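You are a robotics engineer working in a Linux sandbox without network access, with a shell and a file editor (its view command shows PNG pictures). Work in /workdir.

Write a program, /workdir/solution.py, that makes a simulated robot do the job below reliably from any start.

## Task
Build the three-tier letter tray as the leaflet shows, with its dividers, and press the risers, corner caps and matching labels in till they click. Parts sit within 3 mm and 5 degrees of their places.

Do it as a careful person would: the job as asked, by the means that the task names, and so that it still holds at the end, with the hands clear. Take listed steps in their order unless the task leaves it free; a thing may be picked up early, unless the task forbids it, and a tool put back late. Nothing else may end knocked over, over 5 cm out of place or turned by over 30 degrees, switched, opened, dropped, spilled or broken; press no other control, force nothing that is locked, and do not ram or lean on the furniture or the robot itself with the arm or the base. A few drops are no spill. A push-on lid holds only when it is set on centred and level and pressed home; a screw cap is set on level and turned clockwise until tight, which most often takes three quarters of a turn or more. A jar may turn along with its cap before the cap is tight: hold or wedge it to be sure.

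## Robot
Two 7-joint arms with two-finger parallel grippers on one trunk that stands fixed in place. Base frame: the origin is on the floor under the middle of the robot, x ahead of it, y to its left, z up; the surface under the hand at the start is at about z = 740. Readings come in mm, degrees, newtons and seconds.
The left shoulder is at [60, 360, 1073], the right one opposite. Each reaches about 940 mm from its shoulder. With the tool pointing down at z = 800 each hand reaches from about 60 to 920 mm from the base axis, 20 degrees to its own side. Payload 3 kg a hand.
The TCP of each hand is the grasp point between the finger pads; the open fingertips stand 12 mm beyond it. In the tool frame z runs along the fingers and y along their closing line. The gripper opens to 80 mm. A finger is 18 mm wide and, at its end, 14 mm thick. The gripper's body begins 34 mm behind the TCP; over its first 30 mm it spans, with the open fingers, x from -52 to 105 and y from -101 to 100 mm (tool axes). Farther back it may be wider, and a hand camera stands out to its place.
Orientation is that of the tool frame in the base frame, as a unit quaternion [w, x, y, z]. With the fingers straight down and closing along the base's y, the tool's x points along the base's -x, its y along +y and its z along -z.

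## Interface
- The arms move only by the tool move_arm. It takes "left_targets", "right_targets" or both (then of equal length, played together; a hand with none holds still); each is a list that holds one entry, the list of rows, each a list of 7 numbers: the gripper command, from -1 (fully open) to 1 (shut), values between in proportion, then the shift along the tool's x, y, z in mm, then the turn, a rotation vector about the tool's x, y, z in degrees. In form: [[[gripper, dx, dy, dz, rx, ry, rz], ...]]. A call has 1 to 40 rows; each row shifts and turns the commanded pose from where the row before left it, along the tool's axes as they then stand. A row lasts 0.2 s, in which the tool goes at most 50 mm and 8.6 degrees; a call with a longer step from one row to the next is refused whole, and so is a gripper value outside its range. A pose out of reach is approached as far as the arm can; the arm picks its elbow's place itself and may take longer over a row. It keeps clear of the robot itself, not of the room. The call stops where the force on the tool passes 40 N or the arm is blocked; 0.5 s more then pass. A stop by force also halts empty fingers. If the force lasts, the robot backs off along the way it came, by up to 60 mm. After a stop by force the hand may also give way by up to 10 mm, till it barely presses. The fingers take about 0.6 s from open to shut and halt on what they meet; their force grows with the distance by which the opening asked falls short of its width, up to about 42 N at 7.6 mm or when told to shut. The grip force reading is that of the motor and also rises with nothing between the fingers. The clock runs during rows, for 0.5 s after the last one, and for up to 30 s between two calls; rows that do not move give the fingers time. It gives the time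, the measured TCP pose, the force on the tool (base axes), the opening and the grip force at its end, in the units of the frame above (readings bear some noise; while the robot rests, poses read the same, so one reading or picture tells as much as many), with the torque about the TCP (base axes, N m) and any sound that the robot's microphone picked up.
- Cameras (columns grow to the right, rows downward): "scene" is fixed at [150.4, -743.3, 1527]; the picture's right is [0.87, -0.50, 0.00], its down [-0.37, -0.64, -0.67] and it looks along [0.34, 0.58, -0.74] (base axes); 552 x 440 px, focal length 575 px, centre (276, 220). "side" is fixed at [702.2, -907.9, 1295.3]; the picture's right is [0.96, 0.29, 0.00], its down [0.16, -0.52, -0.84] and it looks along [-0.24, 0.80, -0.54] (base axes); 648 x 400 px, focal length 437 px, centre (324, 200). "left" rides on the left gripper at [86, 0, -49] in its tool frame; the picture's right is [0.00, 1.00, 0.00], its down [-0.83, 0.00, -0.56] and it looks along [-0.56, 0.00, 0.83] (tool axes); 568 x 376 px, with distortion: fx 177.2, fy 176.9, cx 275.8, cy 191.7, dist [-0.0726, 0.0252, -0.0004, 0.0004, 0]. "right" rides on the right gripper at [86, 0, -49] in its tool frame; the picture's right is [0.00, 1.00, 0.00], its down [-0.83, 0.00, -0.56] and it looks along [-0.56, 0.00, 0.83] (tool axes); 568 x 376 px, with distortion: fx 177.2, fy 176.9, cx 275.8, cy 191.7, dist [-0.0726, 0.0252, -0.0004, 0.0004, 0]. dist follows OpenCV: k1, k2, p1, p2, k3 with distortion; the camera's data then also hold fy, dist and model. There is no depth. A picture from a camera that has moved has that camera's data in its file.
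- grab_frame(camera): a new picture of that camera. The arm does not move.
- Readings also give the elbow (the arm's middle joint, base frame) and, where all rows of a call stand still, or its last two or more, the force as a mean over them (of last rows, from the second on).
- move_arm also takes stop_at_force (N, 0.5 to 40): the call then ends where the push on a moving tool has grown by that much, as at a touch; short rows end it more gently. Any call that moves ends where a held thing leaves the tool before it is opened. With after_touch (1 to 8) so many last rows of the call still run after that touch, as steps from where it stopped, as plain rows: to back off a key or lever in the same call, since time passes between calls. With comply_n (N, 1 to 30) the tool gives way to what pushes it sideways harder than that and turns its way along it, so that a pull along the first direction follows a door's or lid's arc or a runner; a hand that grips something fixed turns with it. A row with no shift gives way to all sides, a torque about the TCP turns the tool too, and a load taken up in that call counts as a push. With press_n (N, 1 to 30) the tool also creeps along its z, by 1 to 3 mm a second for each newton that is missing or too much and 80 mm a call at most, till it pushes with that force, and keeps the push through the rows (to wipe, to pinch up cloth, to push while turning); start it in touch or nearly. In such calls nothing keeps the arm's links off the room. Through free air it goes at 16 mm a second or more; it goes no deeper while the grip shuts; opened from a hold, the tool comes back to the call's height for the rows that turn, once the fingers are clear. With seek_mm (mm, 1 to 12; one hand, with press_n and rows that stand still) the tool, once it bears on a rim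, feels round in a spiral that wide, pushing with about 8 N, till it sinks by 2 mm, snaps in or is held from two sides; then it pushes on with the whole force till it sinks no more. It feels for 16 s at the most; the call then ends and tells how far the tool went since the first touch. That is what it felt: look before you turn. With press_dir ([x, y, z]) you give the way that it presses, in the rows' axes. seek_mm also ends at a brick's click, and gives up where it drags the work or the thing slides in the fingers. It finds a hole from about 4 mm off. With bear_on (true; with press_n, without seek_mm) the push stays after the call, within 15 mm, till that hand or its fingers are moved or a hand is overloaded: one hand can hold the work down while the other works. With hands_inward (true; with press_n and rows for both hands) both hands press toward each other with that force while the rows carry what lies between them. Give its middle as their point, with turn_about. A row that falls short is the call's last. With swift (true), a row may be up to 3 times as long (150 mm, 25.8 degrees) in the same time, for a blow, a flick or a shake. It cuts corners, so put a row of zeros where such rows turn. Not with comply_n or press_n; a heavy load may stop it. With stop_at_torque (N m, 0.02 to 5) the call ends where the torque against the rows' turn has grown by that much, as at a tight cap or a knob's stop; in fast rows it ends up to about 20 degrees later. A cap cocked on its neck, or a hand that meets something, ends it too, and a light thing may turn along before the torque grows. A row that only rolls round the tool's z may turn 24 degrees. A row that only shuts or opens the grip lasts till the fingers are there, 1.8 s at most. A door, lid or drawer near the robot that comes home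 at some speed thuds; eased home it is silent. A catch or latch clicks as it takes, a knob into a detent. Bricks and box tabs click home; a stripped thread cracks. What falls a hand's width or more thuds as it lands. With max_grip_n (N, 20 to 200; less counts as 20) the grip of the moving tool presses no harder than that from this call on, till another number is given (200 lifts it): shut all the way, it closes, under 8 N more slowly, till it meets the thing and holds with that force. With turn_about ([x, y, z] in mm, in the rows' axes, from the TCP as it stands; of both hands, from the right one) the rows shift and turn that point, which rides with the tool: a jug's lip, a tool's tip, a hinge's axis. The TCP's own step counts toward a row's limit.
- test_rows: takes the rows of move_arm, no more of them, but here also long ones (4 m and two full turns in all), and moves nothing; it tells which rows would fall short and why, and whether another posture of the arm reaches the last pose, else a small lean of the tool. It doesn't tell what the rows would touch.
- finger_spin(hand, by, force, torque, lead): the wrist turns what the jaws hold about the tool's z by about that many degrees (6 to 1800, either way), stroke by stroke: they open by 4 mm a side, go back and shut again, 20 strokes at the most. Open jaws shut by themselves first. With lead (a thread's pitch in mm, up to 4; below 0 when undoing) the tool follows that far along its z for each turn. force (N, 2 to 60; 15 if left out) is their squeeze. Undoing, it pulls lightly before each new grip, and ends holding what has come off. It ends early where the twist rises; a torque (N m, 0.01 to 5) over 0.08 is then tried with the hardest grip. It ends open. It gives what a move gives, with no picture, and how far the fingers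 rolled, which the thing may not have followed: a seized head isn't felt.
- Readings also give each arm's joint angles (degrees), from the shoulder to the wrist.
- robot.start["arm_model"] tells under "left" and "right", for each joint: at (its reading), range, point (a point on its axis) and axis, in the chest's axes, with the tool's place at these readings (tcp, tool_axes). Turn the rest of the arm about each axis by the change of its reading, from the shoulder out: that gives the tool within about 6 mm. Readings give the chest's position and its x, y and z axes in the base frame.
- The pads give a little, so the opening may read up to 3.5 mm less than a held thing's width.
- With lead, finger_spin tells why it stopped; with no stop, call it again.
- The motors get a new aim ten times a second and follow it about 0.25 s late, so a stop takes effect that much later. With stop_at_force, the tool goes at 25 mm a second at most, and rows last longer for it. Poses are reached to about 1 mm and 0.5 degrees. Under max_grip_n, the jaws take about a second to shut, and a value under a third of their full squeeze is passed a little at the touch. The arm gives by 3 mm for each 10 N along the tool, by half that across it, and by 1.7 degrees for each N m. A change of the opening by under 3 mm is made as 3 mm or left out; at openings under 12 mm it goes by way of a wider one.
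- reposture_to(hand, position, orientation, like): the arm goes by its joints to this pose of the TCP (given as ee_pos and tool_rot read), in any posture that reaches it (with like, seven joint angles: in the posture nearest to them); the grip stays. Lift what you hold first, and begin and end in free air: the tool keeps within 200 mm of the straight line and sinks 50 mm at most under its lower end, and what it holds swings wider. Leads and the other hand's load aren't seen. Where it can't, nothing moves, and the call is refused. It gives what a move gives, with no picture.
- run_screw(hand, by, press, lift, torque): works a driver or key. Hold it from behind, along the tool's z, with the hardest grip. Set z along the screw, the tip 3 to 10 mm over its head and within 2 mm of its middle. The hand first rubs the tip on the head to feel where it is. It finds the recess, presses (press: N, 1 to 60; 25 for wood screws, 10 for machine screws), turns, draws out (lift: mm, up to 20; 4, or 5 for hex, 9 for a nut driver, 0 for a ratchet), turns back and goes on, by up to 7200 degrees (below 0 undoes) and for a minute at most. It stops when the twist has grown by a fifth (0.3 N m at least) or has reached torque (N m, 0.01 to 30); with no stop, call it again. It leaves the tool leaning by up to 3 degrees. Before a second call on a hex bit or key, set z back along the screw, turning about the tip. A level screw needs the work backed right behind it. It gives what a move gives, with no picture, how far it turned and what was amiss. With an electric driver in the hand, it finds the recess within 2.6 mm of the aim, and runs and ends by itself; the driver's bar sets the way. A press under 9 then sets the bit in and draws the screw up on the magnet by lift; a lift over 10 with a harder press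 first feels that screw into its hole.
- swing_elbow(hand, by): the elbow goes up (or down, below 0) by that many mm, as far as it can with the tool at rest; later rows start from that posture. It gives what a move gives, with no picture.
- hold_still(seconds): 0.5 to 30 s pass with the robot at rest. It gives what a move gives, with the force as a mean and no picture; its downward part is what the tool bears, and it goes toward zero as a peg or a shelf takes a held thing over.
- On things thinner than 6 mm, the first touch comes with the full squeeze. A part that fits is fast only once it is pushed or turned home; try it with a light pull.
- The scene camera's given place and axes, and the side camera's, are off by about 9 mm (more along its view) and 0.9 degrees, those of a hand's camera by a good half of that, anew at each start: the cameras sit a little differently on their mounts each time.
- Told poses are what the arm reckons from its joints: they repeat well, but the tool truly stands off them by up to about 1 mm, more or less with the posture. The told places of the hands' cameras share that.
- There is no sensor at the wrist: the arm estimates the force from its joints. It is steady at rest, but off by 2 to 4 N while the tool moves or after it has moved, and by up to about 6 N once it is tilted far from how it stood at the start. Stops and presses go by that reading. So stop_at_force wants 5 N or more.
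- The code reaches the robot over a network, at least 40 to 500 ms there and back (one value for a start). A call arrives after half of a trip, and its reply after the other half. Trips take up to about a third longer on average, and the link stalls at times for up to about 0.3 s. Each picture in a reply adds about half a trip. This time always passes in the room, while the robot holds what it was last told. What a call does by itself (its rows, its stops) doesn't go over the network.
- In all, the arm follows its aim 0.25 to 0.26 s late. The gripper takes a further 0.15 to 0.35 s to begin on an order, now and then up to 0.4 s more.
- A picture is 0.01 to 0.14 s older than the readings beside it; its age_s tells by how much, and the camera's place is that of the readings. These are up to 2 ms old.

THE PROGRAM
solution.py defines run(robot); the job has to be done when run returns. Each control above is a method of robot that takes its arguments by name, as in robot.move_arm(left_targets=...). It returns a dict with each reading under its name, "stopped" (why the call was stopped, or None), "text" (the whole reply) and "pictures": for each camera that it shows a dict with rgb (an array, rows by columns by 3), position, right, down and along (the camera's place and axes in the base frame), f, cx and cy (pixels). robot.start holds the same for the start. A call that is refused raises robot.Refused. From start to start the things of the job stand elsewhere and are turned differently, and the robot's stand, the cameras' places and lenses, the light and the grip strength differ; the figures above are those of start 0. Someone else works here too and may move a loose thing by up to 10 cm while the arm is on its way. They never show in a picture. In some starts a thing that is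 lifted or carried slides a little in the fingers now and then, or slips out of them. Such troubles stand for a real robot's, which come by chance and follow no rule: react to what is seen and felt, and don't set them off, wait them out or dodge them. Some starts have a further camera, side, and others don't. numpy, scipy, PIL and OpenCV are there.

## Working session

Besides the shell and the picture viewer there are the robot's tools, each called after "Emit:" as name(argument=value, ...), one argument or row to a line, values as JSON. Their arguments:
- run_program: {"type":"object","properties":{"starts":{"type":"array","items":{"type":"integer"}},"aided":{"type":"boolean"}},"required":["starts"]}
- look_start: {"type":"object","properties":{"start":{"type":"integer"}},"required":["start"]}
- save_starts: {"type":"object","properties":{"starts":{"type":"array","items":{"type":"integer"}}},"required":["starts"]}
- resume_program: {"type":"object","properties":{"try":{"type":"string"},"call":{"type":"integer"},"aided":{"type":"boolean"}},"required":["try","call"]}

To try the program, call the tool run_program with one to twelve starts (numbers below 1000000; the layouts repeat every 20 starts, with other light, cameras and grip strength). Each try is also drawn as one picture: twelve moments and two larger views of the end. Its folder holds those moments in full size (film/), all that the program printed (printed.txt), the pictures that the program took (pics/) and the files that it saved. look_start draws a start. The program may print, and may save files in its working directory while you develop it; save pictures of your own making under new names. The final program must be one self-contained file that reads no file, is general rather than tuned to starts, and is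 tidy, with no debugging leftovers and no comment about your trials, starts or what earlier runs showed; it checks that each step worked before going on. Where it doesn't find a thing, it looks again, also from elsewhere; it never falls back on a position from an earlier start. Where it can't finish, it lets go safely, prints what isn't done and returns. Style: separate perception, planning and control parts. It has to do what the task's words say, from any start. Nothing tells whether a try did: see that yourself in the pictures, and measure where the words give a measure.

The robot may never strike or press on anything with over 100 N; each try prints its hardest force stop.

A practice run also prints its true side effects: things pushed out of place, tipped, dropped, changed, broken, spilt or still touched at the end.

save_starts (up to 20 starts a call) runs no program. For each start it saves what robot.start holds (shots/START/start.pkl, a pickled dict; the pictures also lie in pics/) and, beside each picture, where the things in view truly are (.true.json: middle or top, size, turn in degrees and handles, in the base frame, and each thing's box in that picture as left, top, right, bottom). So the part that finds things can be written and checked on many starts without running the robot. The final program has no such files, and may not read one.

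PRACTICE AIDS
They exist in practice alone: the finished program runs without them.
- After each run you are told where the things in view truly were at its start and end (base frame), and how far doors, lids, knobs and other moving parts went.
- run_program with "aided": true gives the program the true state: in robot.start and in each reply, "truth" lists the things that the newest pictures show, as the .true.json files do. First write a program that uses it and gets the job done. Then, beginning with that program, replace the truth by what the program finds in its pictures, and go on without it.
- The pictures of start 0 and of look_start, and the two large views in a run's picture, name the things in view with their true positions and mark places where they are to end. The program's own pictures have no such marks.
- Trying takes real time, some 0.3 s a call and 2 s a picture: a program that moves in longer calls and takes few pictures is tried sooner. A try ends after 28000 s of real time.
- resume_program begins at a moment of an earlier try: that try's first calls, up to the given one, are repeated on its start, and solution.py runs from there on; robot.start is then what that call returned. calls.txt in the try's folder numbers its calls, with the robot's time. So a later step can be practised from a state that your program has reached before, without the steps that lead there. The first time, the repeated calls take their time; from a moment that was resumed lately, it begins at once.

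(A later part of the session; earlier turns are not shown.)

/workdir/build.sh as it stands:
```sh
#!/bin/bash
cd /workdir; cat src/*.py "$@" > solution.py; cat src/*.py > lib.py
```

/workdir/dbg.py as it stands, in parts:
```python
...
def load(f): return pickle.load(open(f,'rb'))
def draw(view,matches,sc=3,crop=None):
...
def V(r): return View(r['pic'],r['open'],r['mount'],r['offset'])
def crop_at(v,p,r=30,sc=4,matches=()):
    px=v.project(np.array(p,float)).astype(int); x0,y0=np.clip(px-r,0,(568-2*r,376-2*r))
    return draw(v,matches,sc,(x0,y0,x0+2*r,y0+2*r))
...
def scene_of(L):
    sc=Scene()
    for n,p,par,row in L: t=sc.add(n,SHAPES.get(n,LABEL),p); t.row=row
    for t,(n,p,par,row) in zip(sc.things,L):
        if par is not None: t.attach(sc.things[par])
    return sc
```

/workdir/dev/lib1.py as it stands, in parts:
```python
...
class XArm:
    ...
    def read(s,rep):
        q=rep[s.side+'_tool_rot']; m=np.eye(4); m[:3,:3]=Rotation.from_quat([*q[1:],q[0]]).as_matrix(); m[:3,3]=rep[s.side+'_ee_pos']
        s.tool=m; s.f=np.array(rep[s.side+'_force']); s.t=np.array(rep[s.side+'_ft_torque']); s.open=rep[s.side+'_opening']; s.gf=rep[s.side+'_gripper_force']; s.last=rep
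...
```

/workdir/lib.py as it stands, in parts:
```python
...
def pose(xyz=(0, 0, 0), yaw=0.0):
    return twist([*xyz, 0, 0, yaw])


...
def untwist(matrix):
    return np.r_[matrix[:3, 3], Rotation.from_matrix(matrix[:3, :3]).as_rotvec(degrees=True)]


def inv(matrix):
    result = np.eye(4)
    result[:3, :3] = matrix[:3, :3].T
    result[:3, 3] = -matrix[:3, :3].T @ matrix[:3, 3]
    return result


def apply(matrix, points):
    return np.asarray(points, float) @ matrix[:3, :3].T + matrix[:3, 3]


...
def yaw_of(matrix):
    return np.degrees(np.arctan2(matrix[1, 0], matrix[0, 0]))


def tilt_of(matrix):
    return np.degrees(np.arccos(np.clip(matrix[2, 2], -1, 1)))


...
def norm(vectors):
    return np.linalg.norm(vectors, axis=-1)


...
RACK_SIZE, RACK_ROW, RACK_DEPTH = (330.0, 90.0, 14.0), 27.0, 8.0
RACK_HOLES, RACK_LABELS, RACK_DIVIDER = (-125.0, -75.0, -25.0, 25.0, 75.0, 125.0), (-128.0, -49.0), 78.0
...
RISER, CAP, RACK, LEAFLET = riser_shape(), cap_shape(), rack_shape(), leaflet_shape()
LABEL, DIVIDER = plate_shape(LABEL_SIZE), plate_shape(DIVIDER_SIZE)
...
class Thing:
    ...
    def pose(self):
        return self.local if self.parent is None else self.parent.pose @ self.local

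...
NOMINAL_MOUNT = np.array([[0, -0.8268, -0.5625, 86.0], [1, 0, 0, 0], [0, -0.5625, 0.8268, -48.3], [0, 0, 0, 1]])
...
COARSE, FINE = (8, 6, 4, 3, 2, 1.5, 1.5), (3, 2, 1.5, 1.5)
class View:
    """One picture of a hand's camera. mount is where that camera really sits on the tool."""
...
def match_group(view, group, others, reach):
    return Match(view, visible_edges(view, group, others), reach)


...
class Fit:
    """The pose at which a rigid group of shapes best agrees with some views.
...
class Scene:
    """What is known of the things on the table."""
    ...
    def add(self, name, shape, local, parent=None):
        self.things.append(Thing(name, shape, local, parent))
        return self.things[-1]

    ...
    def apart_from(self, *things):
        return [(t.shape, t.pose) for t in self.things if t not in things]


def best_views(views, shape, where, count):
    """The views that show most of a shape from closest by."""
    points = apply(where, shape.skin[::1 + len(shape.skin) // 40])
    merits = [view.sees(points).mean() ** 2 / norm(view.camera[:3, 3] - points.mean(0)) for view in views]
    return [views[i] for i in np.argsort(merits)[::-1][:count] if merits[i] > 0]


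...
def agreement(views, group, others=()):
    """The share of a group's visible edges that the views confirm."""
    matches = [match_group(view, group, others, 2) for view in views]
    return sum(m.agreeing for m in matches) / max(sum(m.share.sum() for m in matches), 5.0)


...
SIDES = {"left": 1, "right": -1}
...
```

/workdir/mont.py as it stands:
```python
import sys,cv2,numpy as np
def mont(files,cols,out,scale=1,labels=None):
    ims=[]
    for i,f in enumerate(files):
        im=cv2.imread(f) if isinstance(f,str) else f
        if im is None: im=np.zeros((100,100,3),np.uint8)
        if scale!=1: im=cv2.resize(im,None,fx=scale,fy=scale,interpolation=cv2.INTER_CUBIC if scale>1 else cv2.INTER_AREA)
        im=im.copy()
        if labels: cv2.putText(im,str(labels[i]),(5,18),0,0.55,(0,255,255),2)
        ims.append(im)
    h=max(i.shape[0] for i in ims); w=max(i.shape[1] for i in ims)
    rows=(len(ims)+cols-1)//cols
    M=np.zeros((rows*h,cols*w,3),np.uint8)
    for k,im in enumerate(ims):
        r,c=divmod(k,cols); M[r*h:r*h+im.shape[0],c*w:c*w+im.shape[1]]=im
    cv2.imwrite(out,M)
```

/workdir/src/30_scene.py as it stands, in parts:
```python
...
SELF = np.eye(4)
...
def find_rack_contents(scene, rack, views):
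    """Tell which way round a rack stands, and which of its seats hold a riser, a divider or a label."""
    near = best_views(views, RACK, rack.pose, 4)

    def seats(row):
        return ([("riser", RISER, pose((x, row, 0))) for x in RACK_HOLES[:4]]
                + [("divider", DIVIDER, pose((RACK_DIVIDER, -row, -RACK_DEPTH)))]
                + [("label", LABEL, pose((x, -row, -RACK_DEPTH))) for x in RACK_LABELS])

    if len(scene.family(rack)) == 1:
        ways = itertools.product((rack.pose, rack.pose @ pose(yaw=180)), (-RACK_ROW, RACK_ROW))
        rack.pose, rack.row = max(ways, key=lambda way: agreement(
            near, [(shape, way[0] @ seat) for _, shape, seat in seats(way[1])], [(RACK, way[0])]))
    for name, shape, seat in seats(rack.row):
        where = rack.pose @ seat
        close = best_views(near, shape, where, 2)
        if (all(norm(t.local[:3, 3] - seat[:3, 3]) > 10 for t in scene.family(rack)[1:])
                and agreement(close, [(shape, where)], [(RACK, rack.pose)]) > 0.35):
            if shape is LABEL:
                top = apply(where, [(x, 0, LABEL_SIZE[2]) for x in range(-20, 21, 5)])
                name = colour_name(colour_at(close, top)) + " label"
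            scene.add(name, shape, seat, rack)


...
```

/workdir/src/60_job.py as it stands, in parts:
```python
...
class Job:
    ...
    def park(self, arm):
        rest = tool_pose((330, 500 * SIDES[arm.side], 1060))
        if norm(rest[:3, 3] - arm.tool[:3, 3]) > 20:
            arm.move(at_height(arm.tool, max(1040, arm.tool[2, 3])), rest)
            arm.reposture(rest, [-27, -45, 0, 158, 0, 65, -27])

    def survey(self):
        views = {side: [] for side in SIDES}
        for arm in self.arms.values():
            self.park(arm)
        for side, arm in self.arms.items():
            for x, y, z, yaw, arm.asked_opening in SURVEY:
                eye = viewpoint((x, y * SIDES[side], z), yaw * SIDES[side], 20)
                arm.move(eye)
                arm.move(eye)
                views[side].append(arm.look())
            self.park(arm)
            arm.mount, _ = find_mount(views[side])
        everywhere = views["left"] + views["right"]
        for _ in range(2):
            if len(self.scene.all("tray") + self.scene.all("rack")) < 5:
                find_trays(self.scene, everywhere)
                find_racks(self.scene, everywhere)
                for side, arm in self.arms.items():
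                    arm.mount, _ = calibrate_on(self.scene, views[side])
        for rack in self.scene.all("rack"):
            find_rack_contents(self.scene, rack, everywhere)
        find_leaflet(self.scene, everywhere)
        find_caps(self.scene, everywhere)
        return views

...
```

```bash
cd /workdir; cut -c1-150 runs/017*/log.txt | grep -v "refit rack" | tail -n +14 | head -150
```

```text
[234]   press (20,) True [ 0.86  0.3  -1.51] F [0.1 2.3 7.8]
[238]   refit orange tray [ 0.73  0.06 -0.41  0.05 -0.21  0.04] 0.83 490
[248] TOOK riser [ 424.44 -183.05  754.  ] right [30.  0.  0.] open 13.0 cpu 6
[250]   held riser [-0.59 -0.01  0.17  0.07 -0.22 -0.  ] 0.77 120
[250]   refit orange tray [-0.49 -1.76 -0.49 -0.15 -0.18 -0.17] 0.86 468
[259]   touch [-0.5   0.06  9.12] -> [-0.24  0.24 -0.08] F [-0.4 -2.1  1.2] [-16.   1.   0.] True
[260]   # ['heard: snap']
[261]   press (20,) True [ 0.07  0.15 -1.47] F [-0.1 -1.4  6.9]
[265]   refit orange tray [-0.52  0.17 -0.65 -0.06 -0.17  0.06] 0.84 552
[273] TOOK riser [ 474.65 -183.41  754.  ] right [75.  0. -0.] open 13.0 cpu 9
[275]   held riser [-0.81  0.11 -0.11 -0.07 -0.39 -0.  ] 0.89 140
[275]   refit orange tray [ 1.17  0.04 -1.34  0.14 -0.14  0.08] 0.89 529
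[284]   touch [-0.46 -0.09  8.71] -> [0.16 0.04 5.51] F [-0.3 -3.4  0.4] [150.   0.  -1.] True
[285]   # ['heard: snap']
[286]   press (20,) True [-0.13 -0.95 -1.4 ] F [-1.2 -2.1 10.2]
[290]   refit orange tray [-2.56  3.85 -1.55 -0.27 -0.13 -2.01] 0.66 387
```

```bash
cd /workdir; python - <<'EOF'
import re,ast
last=None
for l in open('runs/017_start0/joints.txt'):
    m=re.match(r'(\d+) (\w+) (\[.*?\]) (\[.*?\])',l)
    if not m: continue
    a,b=ast.literal_eval(m[3]),ast.literal_eval(m[4])
    if last is None or max(abs(x-y) for x,y in zip(a+b,last))>40: print(m[1],m[2][:4],a,b); last=a+b
EOF
```

```text
184 move [330, 500, 1062, -17, -46, -9, 160, -8, 66, -20] [327, -498, 1060, 41, -81, -52, 156, -52, 96, 22]
186 move [330, 500, 1060, -28, -45, 0, 160, 0, 65, -28] [373, -238, 795, 126, -22, -121, 160, -66, 20, 68]
194 move [330, 500, 1060, -28, -45, 0, 160, 0, 65, -28] [431, -28, 885, 144, -40, -104, 134, -55, 50, -11]
212 move [330, 500, 1060, -28, -45, 0, 160, 0, 65, -28] [330, -500, 1060, 38, -76, -51, 155, -49, 92, 19]
213 repo [330, 500, 1060, -28, -45, 0, 160, 0, 65, -28] [330, -500, 1060, -28, -45, 1, 160, 0, 65, -28]
214 move [372, 123, 806, -12, 15, 41, 155, -36, 17, 63] [330, -500, 1060, -28, -45, 1, 160, 0, 65, -28]
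222 move [447, 58, 910, -14, 8, 51, 139, -10, 36, -45] [330, -500, 1060, -28, -45, 1, 160, 0, 65, -28]
239 move [328, 500, 1059, -48, -48, 19, 160, 15, 67, -41] [330, -500, 1060, -28, -45, 1, 160, 0, 65, -28]
241 move [330, 500, 1060, -28, -45, 1, 160, 0, 65, -28] [424, -184, 806, -4, 13, 25, 154, -22, 15, 12]
249 move [330, 500, 1060, -28, -45, 1, 160, 0, 65, -28] [447, -116, 912, -12, 0, 44, 145, 0, 34, 48]
259 move [330, 500, 1060, -28, -45, 1, 160, 0, 65, -28] [445, -117, 871, -11, 8, 41, 146, -10, 29, 55]
266 move [330, 500, 1060, -28, -45, 1, 160, 0, 65, -28] [474, -184, 805, -9, 19, 27, 145, -25, 20, -34]
274 move [330, 500, 1060, -28, -45, 1, 160, 0, 65, -28] [641, 57, 913, 5, 46, 40, 84, -32, 60, -98]
285 move [329, 500, 1060, -28, -45, 1, 160, 0, 65, -28] [645, 58, 870, 7, 51, 38, 84, -36, 57, -96]
```

```bash
cd /workdir && cat > t14.py <<'EOF'
import sys,glob
from dbg import *
import lib
for run in sys.argv[1:]:
    fs=sorted(glob.glob(f'runs/{run}/v00*.pkl'))[:10]; raws=[load(f) for f in fs]
    st=load(sorted(glob.glob(f'runs/{run}/state*.pkl'))[0])
    views=[View(r['pic'],r['open'],st['arms'][r['side']][0],r['offset']) for r in raws]
    print(run,len(st['things']),[ (n,l[:2,3].round()) for n,k,l,p,row in st['things'] if n=='cap' and p is None])
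    for n,k,l,p,row in st['things']:
        if n=='rack':
            near=best_views(views,RACK,l,4); out=[]
            seats=[(RISER,pose((x,row,0))) for x in RACK_HOLES[:4]]+[(DIVIDER,pose((RACK_DIVIDER,-row,-RACK_DEPTH)))]+[(LABEL,pose((x,-row,-RACK_DEPTH))) for x in RACK_LABELS]
            for sh,seat in seats:
                w=l@seat; close=best_views(near,sh,w,2)
                out.append(np.round([agreement([v],[(sh,w)],[(RACK,l)]) for v in close],2).tolist())
            print('  ',out)
EOF
python t14.py 015_start0 015_start2 015_start3 014_start7
```

```text
015_start0 20 [('cap', array([ 596., -328.])), ('cap', array([ 368., -150.]))]
   [[0.96, 0.86], [0.85, 0.92], [0.89, 0.82], [1.0, 0.92], [0.97, 0.92], [0.91, 0.98], [0.02, 0.05]]
   [[0.66, 0.4], [0.8, 0.25], [0.24, 0.82], [0.44, 0.26], [0.21, 0.19], [0.47, 0.75], [0.05, 0.4]]
015_start2 23 [('cap', array([ 630., -156.])), ('cap', array([428., -52.]))]
   [[0.96, 0.9], [0.97, 0.93], [0.86, 1.0], [0.87, 0.92], [0.95, 0.96], [0.98, 0.81], [0.85, 0.87]]
   [[0.95, 0.82], [0.81, 0.97], [0.82, 0.93], [0.93, 0.71], [0.97, 0.97], [0.93, 0.94], [0.04, 0.01]]
015_start3 23 [('cap', array([ 588., -268.])), ('cap', array([ 670., -264.])), ('cap', array([552., 210.]))]
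   [[0.61, 0.65], [0.66, 0.53], [0.73, 0.82], [0.71, 0.68], [0.95, 0.47], [0.83, 0.85], [0.88, 0.81]]
   [[0.95, 0.93], [0.95, 0.95], [0.91, 0.78], [0.98, 0.85], [0.97, 0.97], [0.97, 0.99], [0.0, 0.0]]
014_start7 23 []
   [[0.99, 0.88], [0.95, 0.92], [0.86, 0.96], [0.83, 0.93], [0.95, 0.96], [0.96, 0.94], [0.06, 0.04]]
   [[0.49, 0.69], [0.64, 0.94], [0.83, 0.87], [0.84, 0.99], [0.88, 0.97], [0.63, 0.93], [0.75, 1.0]]
```

```bash
cd /workdir && cat > t15.py <<'EOF'
import sys,glob
from dbg import *
run=sys.argv[1]
fs=sorted(glob.glob(f'runs/{run}/v00*.pkl'))[:10]; raws=[load(f) for f in fs]
st=load(sorted(glob.glob(f'runs/{run}/state*.pkl'))[0])
import lib
sc=Scene()
for n,k,l,p,row in st['things']: sc.add(n,getattr(lib,k),l)
for t,(n,k,l,p,row) in zip(sc.things,st['things']): t.parent=None if p is None else sc.things[p]
ims=[]
for i in map(int,sys.argv[2:]):
    r=raws[i]; v=View(r['pic'],r['open'],st['arms'][r['side']][0],r['offset'])
    ms=[match_group(v,[(t.shape,t.pose)],sc.apart_from(t),1.5) for t in sc.things]
    ims.append(draw(v,[m for m in ms if len(m.pixel)],2))
print([(t.name,t.pose[:3,3].round(1),round(yaw_of(t.pose),1)) for t in sc.things if t.parent is None])
for s in SIDES: print(untwist(st['arms'][s][0]@inv(NOMINAL_MOUNT)))
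cv2.imwrite('v/a.png',np.vstack([np.hstack(ims[i:i+2]+[np.zeros_like(ims[0])]*(2-len(ims[i:i+2]))) for i in range(0,len(ims),2)]))
EOF
python t15.py 015_start0 3 4 8 9
```

```text
[('cream tray', array([ 451.8, -419.2,  740. ]), np.float64(-172.9)), ('orange tray', array([614.4, 405.4, 740. ]), np.float64(33.5)), ('teal tray', array([545.2, -30.1, 742. ]), np.float64(-90.0)), ('rack', array([ 499.9, -210.1,  754. ]), np.float64(-0.0)), ('rack', array([500.4, 149.8, 754. ]), np.float64(0.1)), ('leaflet', array([ 753.8, -141.8,  742.6]), np.float64(6.1)), ('cap', array([ 596., -328.,  748.]), np.float64(0.0)), ('cap', array([ 368., -150.,  748.]), np.float64(0.0))]
[ 3.67 -0.   -2.36  0.2  -0.28 -0.26]
[ 3.55 -0.74 -0.2   0.11 -0.42  0.17]
```

View /workdir/v/a.png

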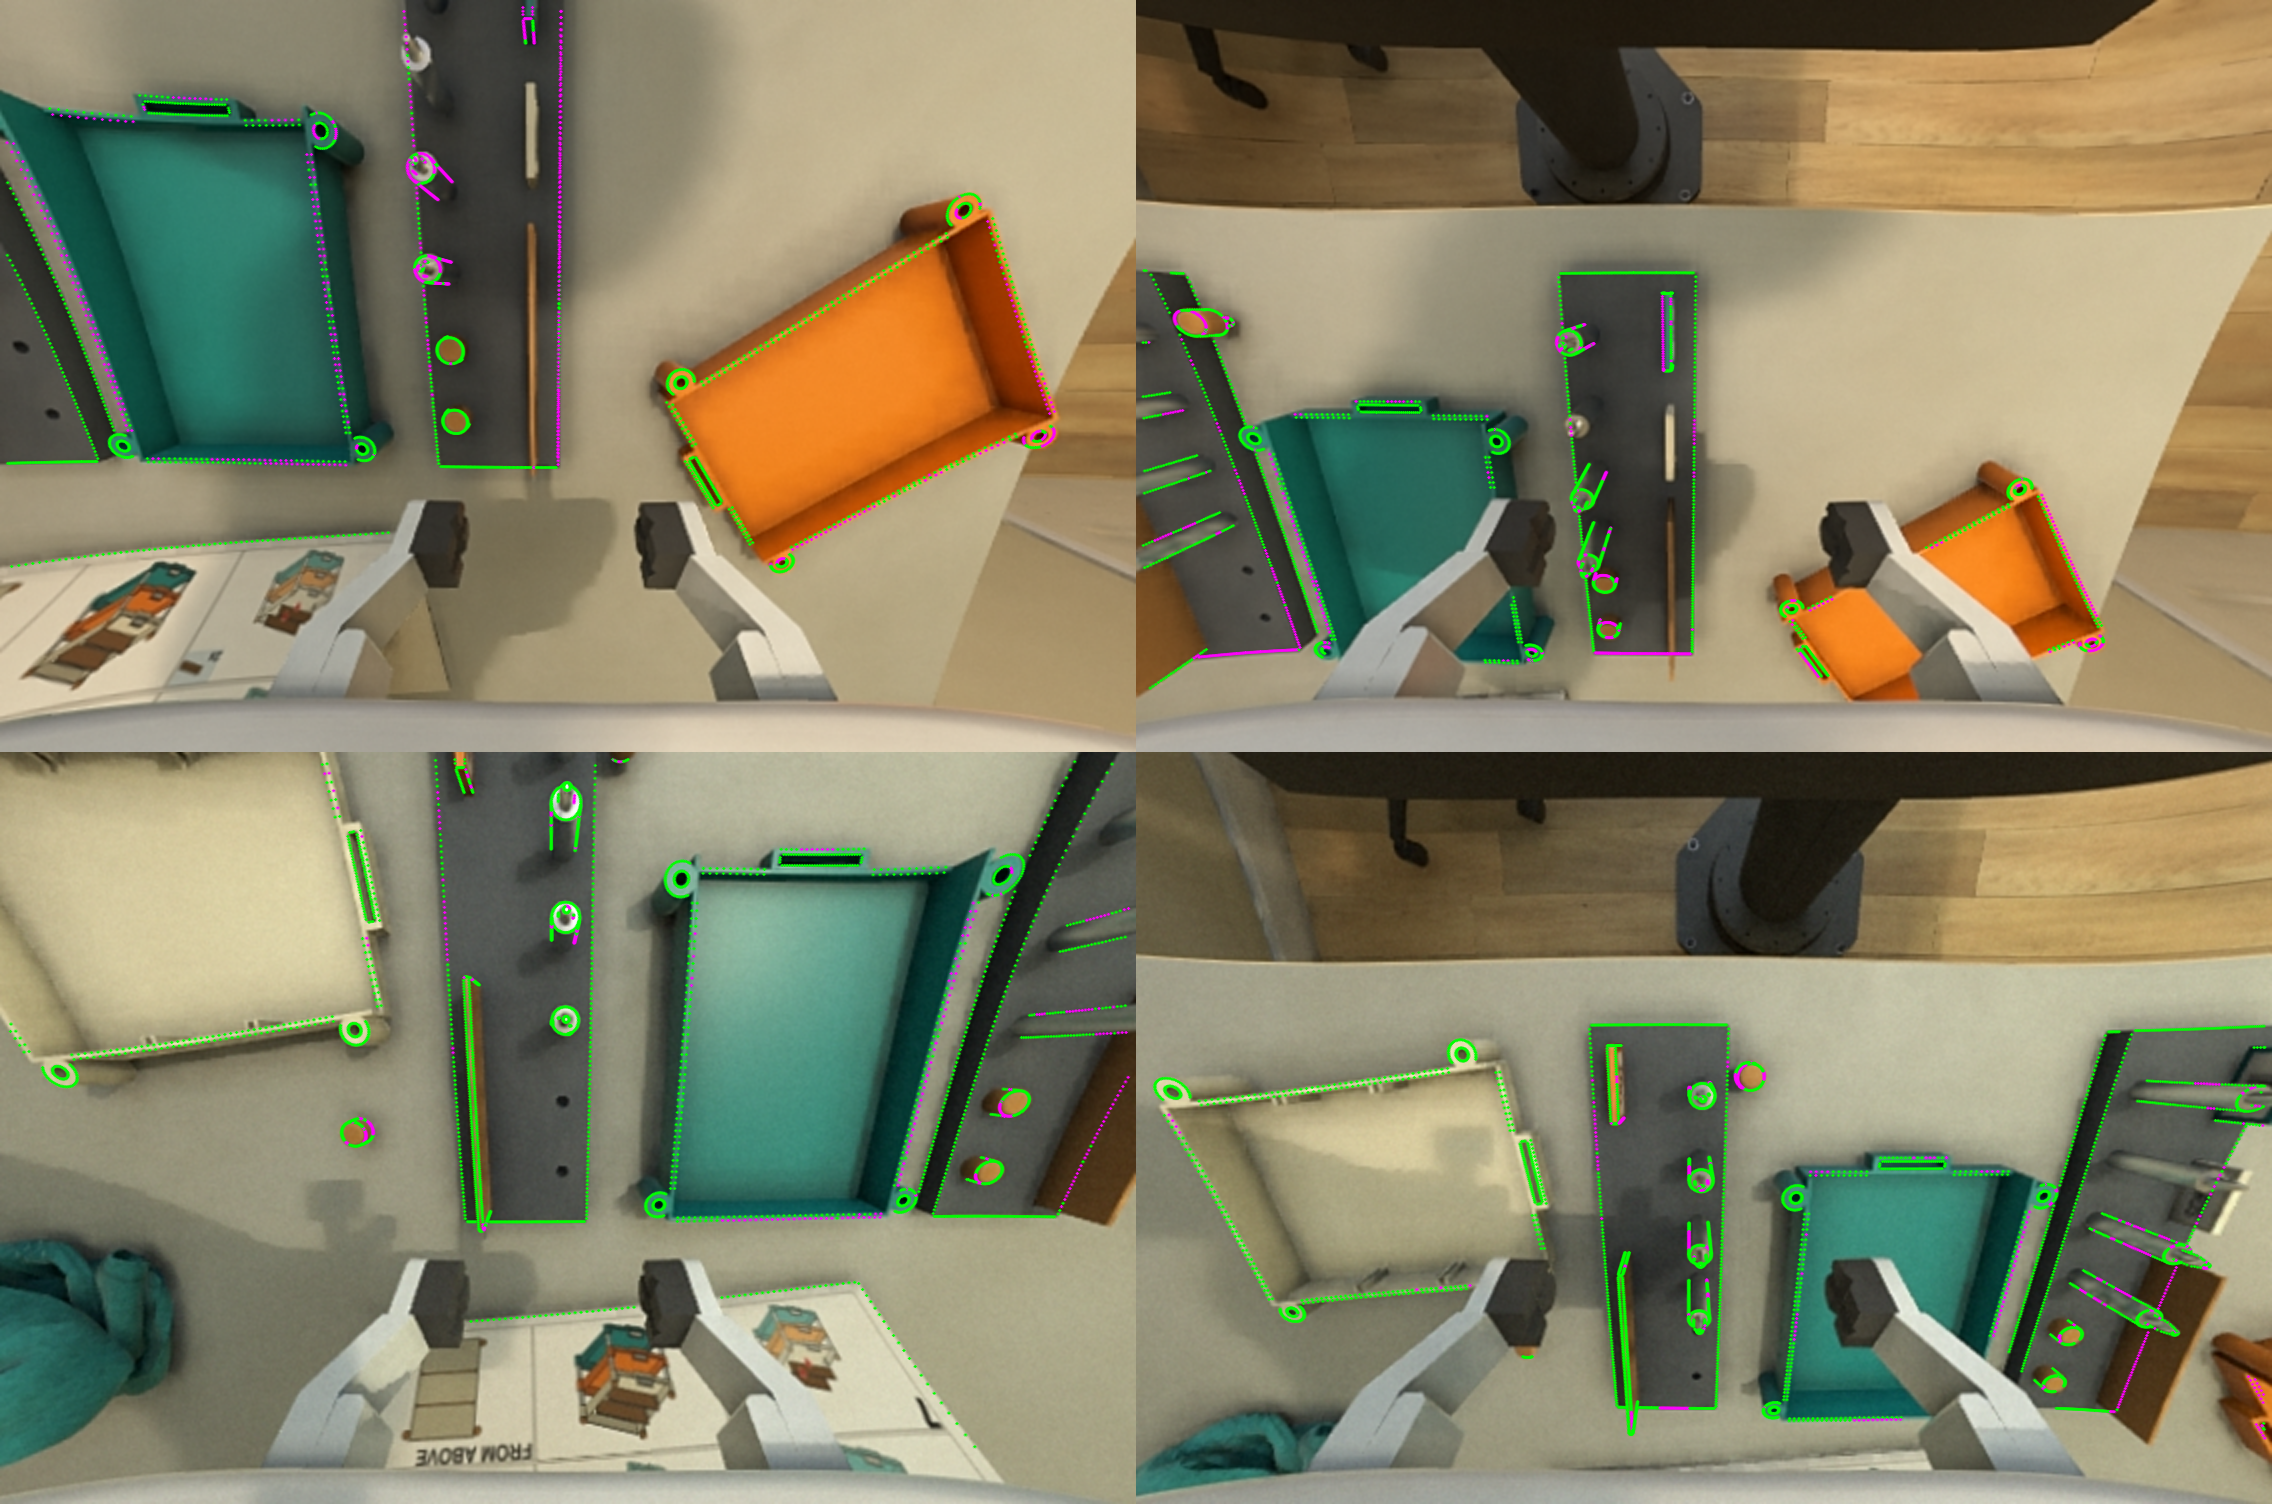

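```bash
cd /workdir && python - <<'EOF'
p='src/30_scene.py'; s=open(p).read()
s=s.replace('''                and agreement(close, [(shape, where)], [(RACK, rack.pose)]) > 0.35):''','''                and any(Fit([(shape, SELF)], where, [view], (1.5, 1.5, 1, 0.5, 0.5, 0.5), FINE,
                            [(RACK, rack.pose)]).merit > 0.45 for view in close)):''')
open(p,'w').write(s)
p='src/60_job.py'; s=open(p).read()
s=s.replace('''        for arm in self.arms.values():
            if arm.side != side:
                self.park(arm)
        return self.arms[side]''','''        for arm in self.arms.values():
            self.park(arm)
        return self.arms[side]''')
open(p,'w').write(s)
s=open('t14.py').read()
s=s.replace("[agreement([v],[(sh,w)],[(RACK,l)]) for v in close]","[Fit([(sh,SELF)],w,[v],(1.5,1.5,1,.5,.5,.5),FINE,[(RACK,l)]).merit for v in close]")
open('t14.py','w').write(s)
EOF
./build.sh dev/hook.py; python t14.py 015_start0 015_start2 015_start3 014_start7
```

```text
015_start0 20 [('cap', array([ 596., -328.])), ('cap', array([ 368., -150.]))]
   [[0.7, 0.64], [0.59, 0.75], [0.69, 0.57], [0.73, 0.69], [0.91, 0.86], [0.75, 0.75], [0.0, 0.02]]
   [[0.64, 0.68], [0.62, 0.65], [0.67, 0.6], [0.66, 0.67], [0.84, 0.47], [0.72, 0.7], [0.71, 0.81]]
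015_start2 23 [('cap', array([ 630., -156.])), ('cap', array([428., -52.]))]
   [[0.73, 0.65], [0.72, 0.64], [0.62, 0.65], [0.64, 0.6], [0.87, 0.88], [0.75, 0.63], [0.73, 0.76]]
   [[0.74, 0.58], [0.59, 0.68], [0.59, 0.63], [0.63, 0.5], [0.9, 0.9], [0.76, 0.75], [0.01, 0.0]]
015_start3 23 [('cap', array([ 588., -268.])), ('cap', array([ 670., -264.])), ('cap', array([552., 210.]))]
   [[0.53, 0.67], [0.57, 0.67], [0.64, 0.6], [0.59, 0.65], [0.88, 0.88], [0.51, 0.65], [0.84, 0.8]]
   [[0.7, 0.65], [0.73, 0.76], [0.72, 0.57], [0.74, 0.61], [0.91, 0.9], [0.79, 0.79], [0.0, 0.0]]
014_start7 23 []
   [[0.72, 0.63], [0.69, 0.63], [0.62, 0.65], [0.65, 0.69], [0.88, 0.88], [0.79, 0.75], [0.01, 0.02]]
   [[0.59, 0.49], [0.58, 0.68], [0.68, 0.63], [0.58, 0.65], [0.82, 0.89], [0.61, 0.77], [0.78, 0.79]]
```

Emit:
run_program(
  starts=[0,2],
  aided=true,
)

```text
start 0: the program ran to its end; ended at 1496 s after 817 calls; force stops 0; side effects: tray plug is still touched; picture: runs/018_start0/film.png
truly, at the start (base frame, mm): teal letter tray middle [540.0, -30.0, 756.0], turned -90.0 degrees; orange letter tray middle [617.0, 400.0, 755.0], turned 33.0 degrees; cream letter tray middle [451.0, -414.0, 755.0], turned -173.0 degrees; tray divider middle [578.0, 177.0, 765.0], turned 0.0 degrees; tray divider middle [578.0, -237.0, 765.0], turned 0.0 degrees; aluminium riser middle [375.0, 123.0, 777.0], turned -90.0 degrees; aluminium riser middle [375.0, -183.0, 777.0], turned -90.0 degrees; aluminium riser middle [425.0, 123.0, 777.0], turned -90.0 degrees; aluminium riser middle [425.0, -183.0, 777.0], turned -90.0 degrees; teal label tab middle [372.0, 177.0, 760.0], turned 0.0 degrees; aluminium riser middle [475.0, 123.0, 777.0], turned -90.0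 degrees; aluminium riser middle [475.0, -183.0, 777.0], turned -90.0 degrees; aluminium riser middle [525.0, 123.0, 777.0], turned -90.0 degrees; aluminium riser middle [525.0, -183.0, 777.0], turned -90.0 degrees; orange label tab middle [372.0, -237.0, 760.0], turned 0.0 degrees; corner cap middle [575.0, 123.0, 756.0], turned -90.0 degrees
truly, at the end (base frame, mm): teal letter tray middle [539.0, -26.0, 756.0], turned -93.0 degrees; orange letter tray middle [539.0, -26.0, 829.0], turned -93.0 degrees; cream letter tray middle [539.0, -26.0, 901.0], turned -93.0 degrees; tray divider middle [578.0, 177.0, 765.0], turned 0.0 degrees; tray divider middle [578.0, -237.0, 765.0], turned 0.0 degrees; aluminium riser middle [450.0, 66.0, 795.0], turned -123.0 degrees; aluminium riser middle [442.0, -110.0, 795.0], turned 177.0 degrees; aluminium riser middle [451.0, 66.0, 867.0], turned 177.0 degrees; aluminium riser middle [442.0, -110.0, 867.0], turned -139.0 degrees; teal label tab middle [429.0, -21.0, 762.0], turned -93.0 degrees; aluminium riser middle [646.0, 57.0, 867.0], turned 178.0 degrees; aluminium riser middle [638.0, -119.0, 867.0], turned -138.0 degrees; aluminium riser middle [646.0, 57.0, 795.0], turned 28.0 degrees; aluminium riser middle [638.0, -119.0, 795.0], turned -78.0 degrees; orange label tab middle [429.0, -21.0, 834.0], turned 87.0 degrees; corner cap middle [442.0, -110.0, 918.0], turned -47.0 degrees
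not finished: the cap does not find its seat

start 2: the program ran to its end; ended at 87 s after 41 calls; force stops 0; side effects: none; picture: runs/018_start2/film.png
truly, at the start (base frame, mm): teal letter tray middle [490.0, 70.0, 756.0], turned -90.0 degrees; orange letter tray middle [507.0, 461.0, 755.0], turned -162.0 degrees; cream letter tray middle [503.0, -370.0, 755.0], turned 7.0 degrees; tray divider middle [534.0, 269.0, 765.0], turned -4.0 degrees; tray divider middle [528.0, -137.0, 765.0], turned 0.0 degrees; aluminium riser middle [327.0, 229.0, 777.0], turned -94.0 degrees; aluminium riser middle [325.0, -83.0, 777.0], turned -90.0 degrees; aluminium riser middle [377.0, 225.0, 777.0], turned -94.0 degrees; aluminium riser middle [375.0, -83.0, 777.0], turned -90.0 degrees; teal label tab middle [328.0, 283.0, 760.0], turned -4.0 degrees; aluminium riser middle [427.0, 222.0, 777.0], turned -94.0 degrees; aluminium riser middle [425.0, -83.0, 777.0], turned -90.0 degrees; aluminium riser middle [477.0, 218.0, 777.0], turned -94.0 degrees; aluminium riser middle [475.0, -83.0, 777.0], turned -90.0 degrees; orange label tab middle [322.0, -137.0, 760.0], turned 0.0 degrees; corner cap middle [527.0, 215.0, 756.0], turned -94.0 degrees
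truly, at the end (base frame, mm): teal letter tray middle [490.0, 70.0, 756.0], turned -90.0 degrees; orange letter tray middle [507.0, 461.0, 755.0], turned -162.0 degrees; cream letter tray middle [503.0, -370.0, 755.0], turned 7.0 degrees; tray divider middle [534.0, 269.0, 765.0], turned -4.0 degrees; tray divider middle [528.0, -137.0, 765.0], turned 0.0 degrees; aluminium riser middle [327.0, 229.0, 777.0], turned -94.0 degrees; aluminium riser middle [325.0, -83.0, 777.0], turned -90.0 degrees; aluminium riser middle [377.0, 225.0, 777.0], turned -94.0 degrees; aluminium riser middle [375.0, -83.0, 777.0], turned -90.0 degrees; teal label tab middle [328.0, 283.0, 760.0], turned -4.0 degrees; aluminium riser middle [427.0, 222.0, 777.0], turned -94.0 degrees; aluminium riser middle [425.0, -83.0, 777.0], turned -90.0 degrees; aluminium riser middle [477.0, 218.0, 777.0], turned -94.0 degrees; aluminium riser middle [475.0, -83.0, 777.0], turned -90.0 degrees; orange label tab middle [322.0, -137.0, 760.0], turned 0.0 degrees; corner cap middle [527.0, 215.0, 756.0], turned -94.0 degrees
not finished: the right arm was stopped: out of reach
```

```bash
cd /workdir; for s in 0 2; do echo == $s; cut -c1-150 runs/018_start$s/log.txt | grep -v "refit rack" | awk '/TOOK cream tray/{p=1} p' | grep -v "heard: snap" | head -70; done
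```

```text
== 0
[384] TOOK cream tray [ 451.83 -419.23  740.  ] right [97. -0.  0.] open 2.9 cpu 59
[386]   held cream tray [-0.06  0.18  0.13 -0.08  0.17  0.08] 0.84 197
[386]   refit orange tray [ 2.83 -0.04 -0.17  0.01 -0.01 -0.09] 0.85 81
[395]   touch [-0.62 -0.86 10.93] -> [-0.73 -0.46  9.93] F [-2.6 -1.5 -0.2] [178.  -0.  -0.] True
[397]   held cream tray [-0.07  0.16  0.24 -0.31 -0.15  0.01] 0.81 190
[397]   refit orange tray [-0.22  0.25 -0.03  0.02 -0.    0.03] 0.89 53
[406]   touch [-1.    0.03 11.07] -> [-0.79 -0.06  9.97] F [-1.4 -0.8 -1.5] [178.  -0.  -0.] True
[408]   held cream tray [-0.02  0.01  0.   -0.03  0.   -0.01] 0.84 197
[408]   refit orange tray [-0.23 -0.07  0.02  0.02  0.    0.03] 0.84 50
[417]   touch [ 1.44 -0.15 11.61] -> [ 1.38 -0.17 -0.79] F [-1.7 -1.6 -0.3] [178.  -0.  -0.] True
[419]   press (7,) False [ 1.12 -0.39 -0.99] F [-2.6 -2.9  3.8]
[423]   refit orange tray [-0.8   0.14 -1.41 -0.11 -0.22  0.07] 0.87 326
[434] TOOK cream label [451.04 178.22 746.  ] left [-0. -0. -0.] open 4.1 cpu 64
[436]   held cream label [ 0.17  0.13  0.57 -0.3   0.24 -0.04] 0.87 129
[436]   refit cream tray [-0.88  0.63 -0.33  0.13 -0.08  0.12] 0.87 284
[445]   touch [-0.68  0.22  8.63] -> [-0.28  0.33  3.13] F [-0.7  1.   1.4] [-92.  -0.  -0.] True
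[447]   press (11,) False [ 0.13  0.02 -0.27] F [-0.7  0.4  2.9]
[450]   press (14,) False [ 0.11  0.55 -0.37] F [2.  0.6 7. ]
[453]   press (17,) True [-0.02  0.38 -1.47] F [1.8 1.5 5.5]
[457]   refit cream tray [ 0.48  0.03 -0.52  0.06 -0.16 -0.12] 0.73 401
[461]   cap 0.96 [ 596.82 -329.12  748.  ] [0. 0. 1.]
[467] TOOK cap [ 596. -328.  748.] right [60. -0.  0.] open 16.5 cpu 68
[469]   held cap [-1.14 -0.08  1.36  0.26 -2.87  0.02] 0.72 76
[469]   refit cream tray [-0.93 -1.64 -1.29 -0.16 -0.13 -0.09] 0.71 353
[478]   touch [-0.2   0.14  9.11] -> [-0.31  0.58 -0.79] F [-1.1 -2.6  2.1] [13.  2.  0.] True
[480]   press (8,) True [-0.25  0.2  -2.09] F [-1.6 -2.3  3.3]
[484]   refit cream tray [-0.44  0.2  -1.26 -0.04 -0.27  0.14] 0.77 445
[494] TOOK cap [574.19 123.7  754.  ] left [-90. -12.   0.] open 16.8 cpu 73
[496]   held cap [ 0.27  0.04 -0.4  -0.07  1.22  0.  ] 0.65 55
[496]   refit cream tray [ 0.06  1.66 -0.41 -0.02 -0.07  0.19] 0.74 326
[505]   touch [0.61 0.33 9.33] -> [0.5  0.14 0.23] F [ 0.9 -0.1  0.7] [-46. -13.   0.] True
[507]   press (8,) True [ 0.44 -0.22 -1.07] F [0.5 0.1 4.6]
[511]   refit cream tray [-0.43  0.33 -0.1   0.07 -0.04  0.13] 0.69 346
[522] TOOK cap [625.5  123.82 754.  ] left [-90. -12.   0.] open 16.8 cpu 79
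[524]   held cap [ 5.13 -0.22 -5.69  0.19  0.25 -0.  ] 0.76 72
[524]   refit cream tray [ 0.16 -0.48 -0.62 -0.07 -0.05 -0.3 ] 0.87 194
[533]   touch [ 0.04 -0.35 10.35] -> [-0.16 -0.36 10.63] F [0.9 0.7 2.1] [-32. -13.   1.] True
[535]   held cap [ -1.29   0.15   8.6   -0.59 -16.04  -0.05] 0.74 98
[535]   refit cream tray [ 0.3   0.06 -0.98 -0.14 -0.05 -0.1 ] 0.90 191
[544]   touch [ 0.27 -0.83  8.97] -> [ 0.44 -0.73  4.07] F [ 0.  -1.1  2.1] [-32.   3.  -0.] True
[546]   press (8,) False [ 1.19 -0.61  4.07] F [-1.   0.2  3.6]
[549]   press (12,) False [ 1.14 -0.53  3.67] F [ 1.4 -0.7  4.6]
[552]   press (16,) False [2.04 0.19 3.15] F [ 1.8 -0.5 10.2]
[555]   press (20,) False [ 2.24 -0.07  3.15] F [2.4 0.3 9.4]
[558]   press (25,) False [ 2.39  0.6  -4.82] F [ 1.7  0.4 15.4]
[561]   held cap [ 4.1   0.13 17.62  0.28  2.19  0.07] 0.58 74
[561]   refit cream tray [-0.89  0.02 -0.24  0.   -0.03  0.28] 0.84 125
[570]   touch [1.06 0.57 9.25] -> [ 1.2   0.24 -4.56] F [-0.4  0.7  1.2] [-32.   1.  -0.] False
[572]   press (8,) False [  0.32   0.52 -21.46] F [-1.3  1.5  3.3]
[575]   press (12,) False [  0.53   0.76 -21.86] F [-0.9  1.5  4.7]
[578]   press (16,) False [  0.88   0.7  -22.12] F [0.2 2.  8.3]
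[581]   press (20,) False [  0.91   1.24 -22.81] F [-0.2  3.1 10.5]
[584]   press (25,) False [  2.46   2.04 -24.43] F [ 1.4  2.9 11.1]
[587]   held cap [ 1.49  0.76 17.97 -0.86  0.57  0.07] 0.64 65
[587]   refit cream tray [-0.43 -0.34 -0.46  0.01  0.01 -0.37] 0.82 129
[596]   touch [0.18 0.09 9.4 ] -> [-0.07 -0.07 -3.7 ] F [-0.3  1.2  3. ] [-32.   0.  -0.] False
[598]   press (8,) False [ -0.43  -0.05 -23.2 ] F [0.5 1.1 1.4]
[601]   press (12,) False [  0.35   1.53 -41.45] F [2.3 2.3 9.1]
[604]   press (16,) False [ -0.22   2.1  -42.36] F [-0.2  2.4  7. ]
[607]   press (20,) False [  0.7   2.3 -42.8] F [ 0.5  3.5 11.1]
[610]   press (25,) False [  1.37   2.34 -42.97] F [ 2.   5.5 15.5]
[613]   held cap [ 2.29  1.6  15.18 -1.39  2.05  0.04] 0.68 67
[613]   refit cream tray [ 0.36 -0.64 -0.57  0.01 -0.   -0.25] 0.85 138
[622]   touch [0.16 1.54 8.13] -> [ 0.24  0.65 -4.17] F [-0.5  0.4  0.5] [-32.  -1.  -2.] False
[624]   press (8,) False [  0.41   0.75 -32.87] F [ 0.4  1.5 -0.2]
[627]   press (12,) False [  0.88   2.29 -57.32] F [0.5 3.  8. ]
[630]   press (16,) False [  1.33   2.17 -57.48] F [-1.6  4.   7.4]
[633]   press (20,) False [  0.89   2.5  -58.61] F [-1.   5.2 10.1]
[636]   press (25,) False [  1.51   2.66 -58.67] F [-0.4  4.9 14.7]
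[639]   held cap [ 0.  0.  0.  0.  0. -0.] 0.47 51
== 2
```

```bash
cd /workdir; tail -2 runs/018_start2/log.txt | cut -c1-400; tail -5 runs/018_start2/joints.txt; cat > t16.py <<'EOF'
import sys
from dbg import *
run=sys.argv[1]; ims=[]
for c in sys.argv[2:]:
    r=load(f'runs/{run}/v{int(c):04d}.pkl'); v=V(r); sc=scene_of(r['scene'])
    t=min([t for t in sc.things if t.parent is None],key=lambda t:norm(t.pose[:3,3]-v.tool[:3,3]))
    m=match_group(v,[(t.shape,t.pose)],sc.apart_from(t),1.5)
    print(c,t.name,untwist(inv(v.tool)@t.pose)[:3],tilt_of(t.pose))
    p=apply(v.tool,(0,0,12))
    ims+=[crop_at(v,p,45,5),crop_at(v,p,45,5,[m])]
cv2.imwrite('v/a.png',np.vstack([np.hstack(ims[0::2]),np.hstack(ims[1::2])]))
EOF
python t16.py 018_start0 469 496 524 535
```

```text
[39]   # ['right hand out of reach, approached as far as the arm can: row 27 (row 27: the arm would meet the other arm; short by 18.0 mm and 4.0 degrees)']
37 move_arm [330, 500, 1060, -28, -45, 0, 160, 0, 65, -28] [329, -500, 1060, -23, -46, -4, 160, -3, 65, -24]
38 reposture_to [330, 500, 1060, -28, -45, 0, 160, 0, 65, -28] [330, -500, 1060, -28, -45, 1, 160, 0, 65, -28]
39 move_arm [330, 500, 1060, -28, -45, 0, 160, 0, 65, -28] [326, 265, 1061, 35, 29, 47, 91, -47, 73, -78]
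40 move_arm [330, 500, 1060, -28, -45, 0, 160, 0, 65, -28] [328, -500, 1058, -28, -46, 1, 161, 1, 65, -28]
41 reposture_to [330, 500, 1060, -28, -45, 0, 160, 0, 65, -28] [330, -500, 1060, -28, -45, 1, 160, 1, 65, -28]
469 cap [ 0.08  0.45 14.92] 0.28117215558477215
496 cap [ 3.82  0.26 17.34] 0.2531371390289478
524 cap [ 3.63  0.16 17.03] 0.3526220802088969
535 cap [ 8.62 -0.2  10.72] 0.45775408821189695
```

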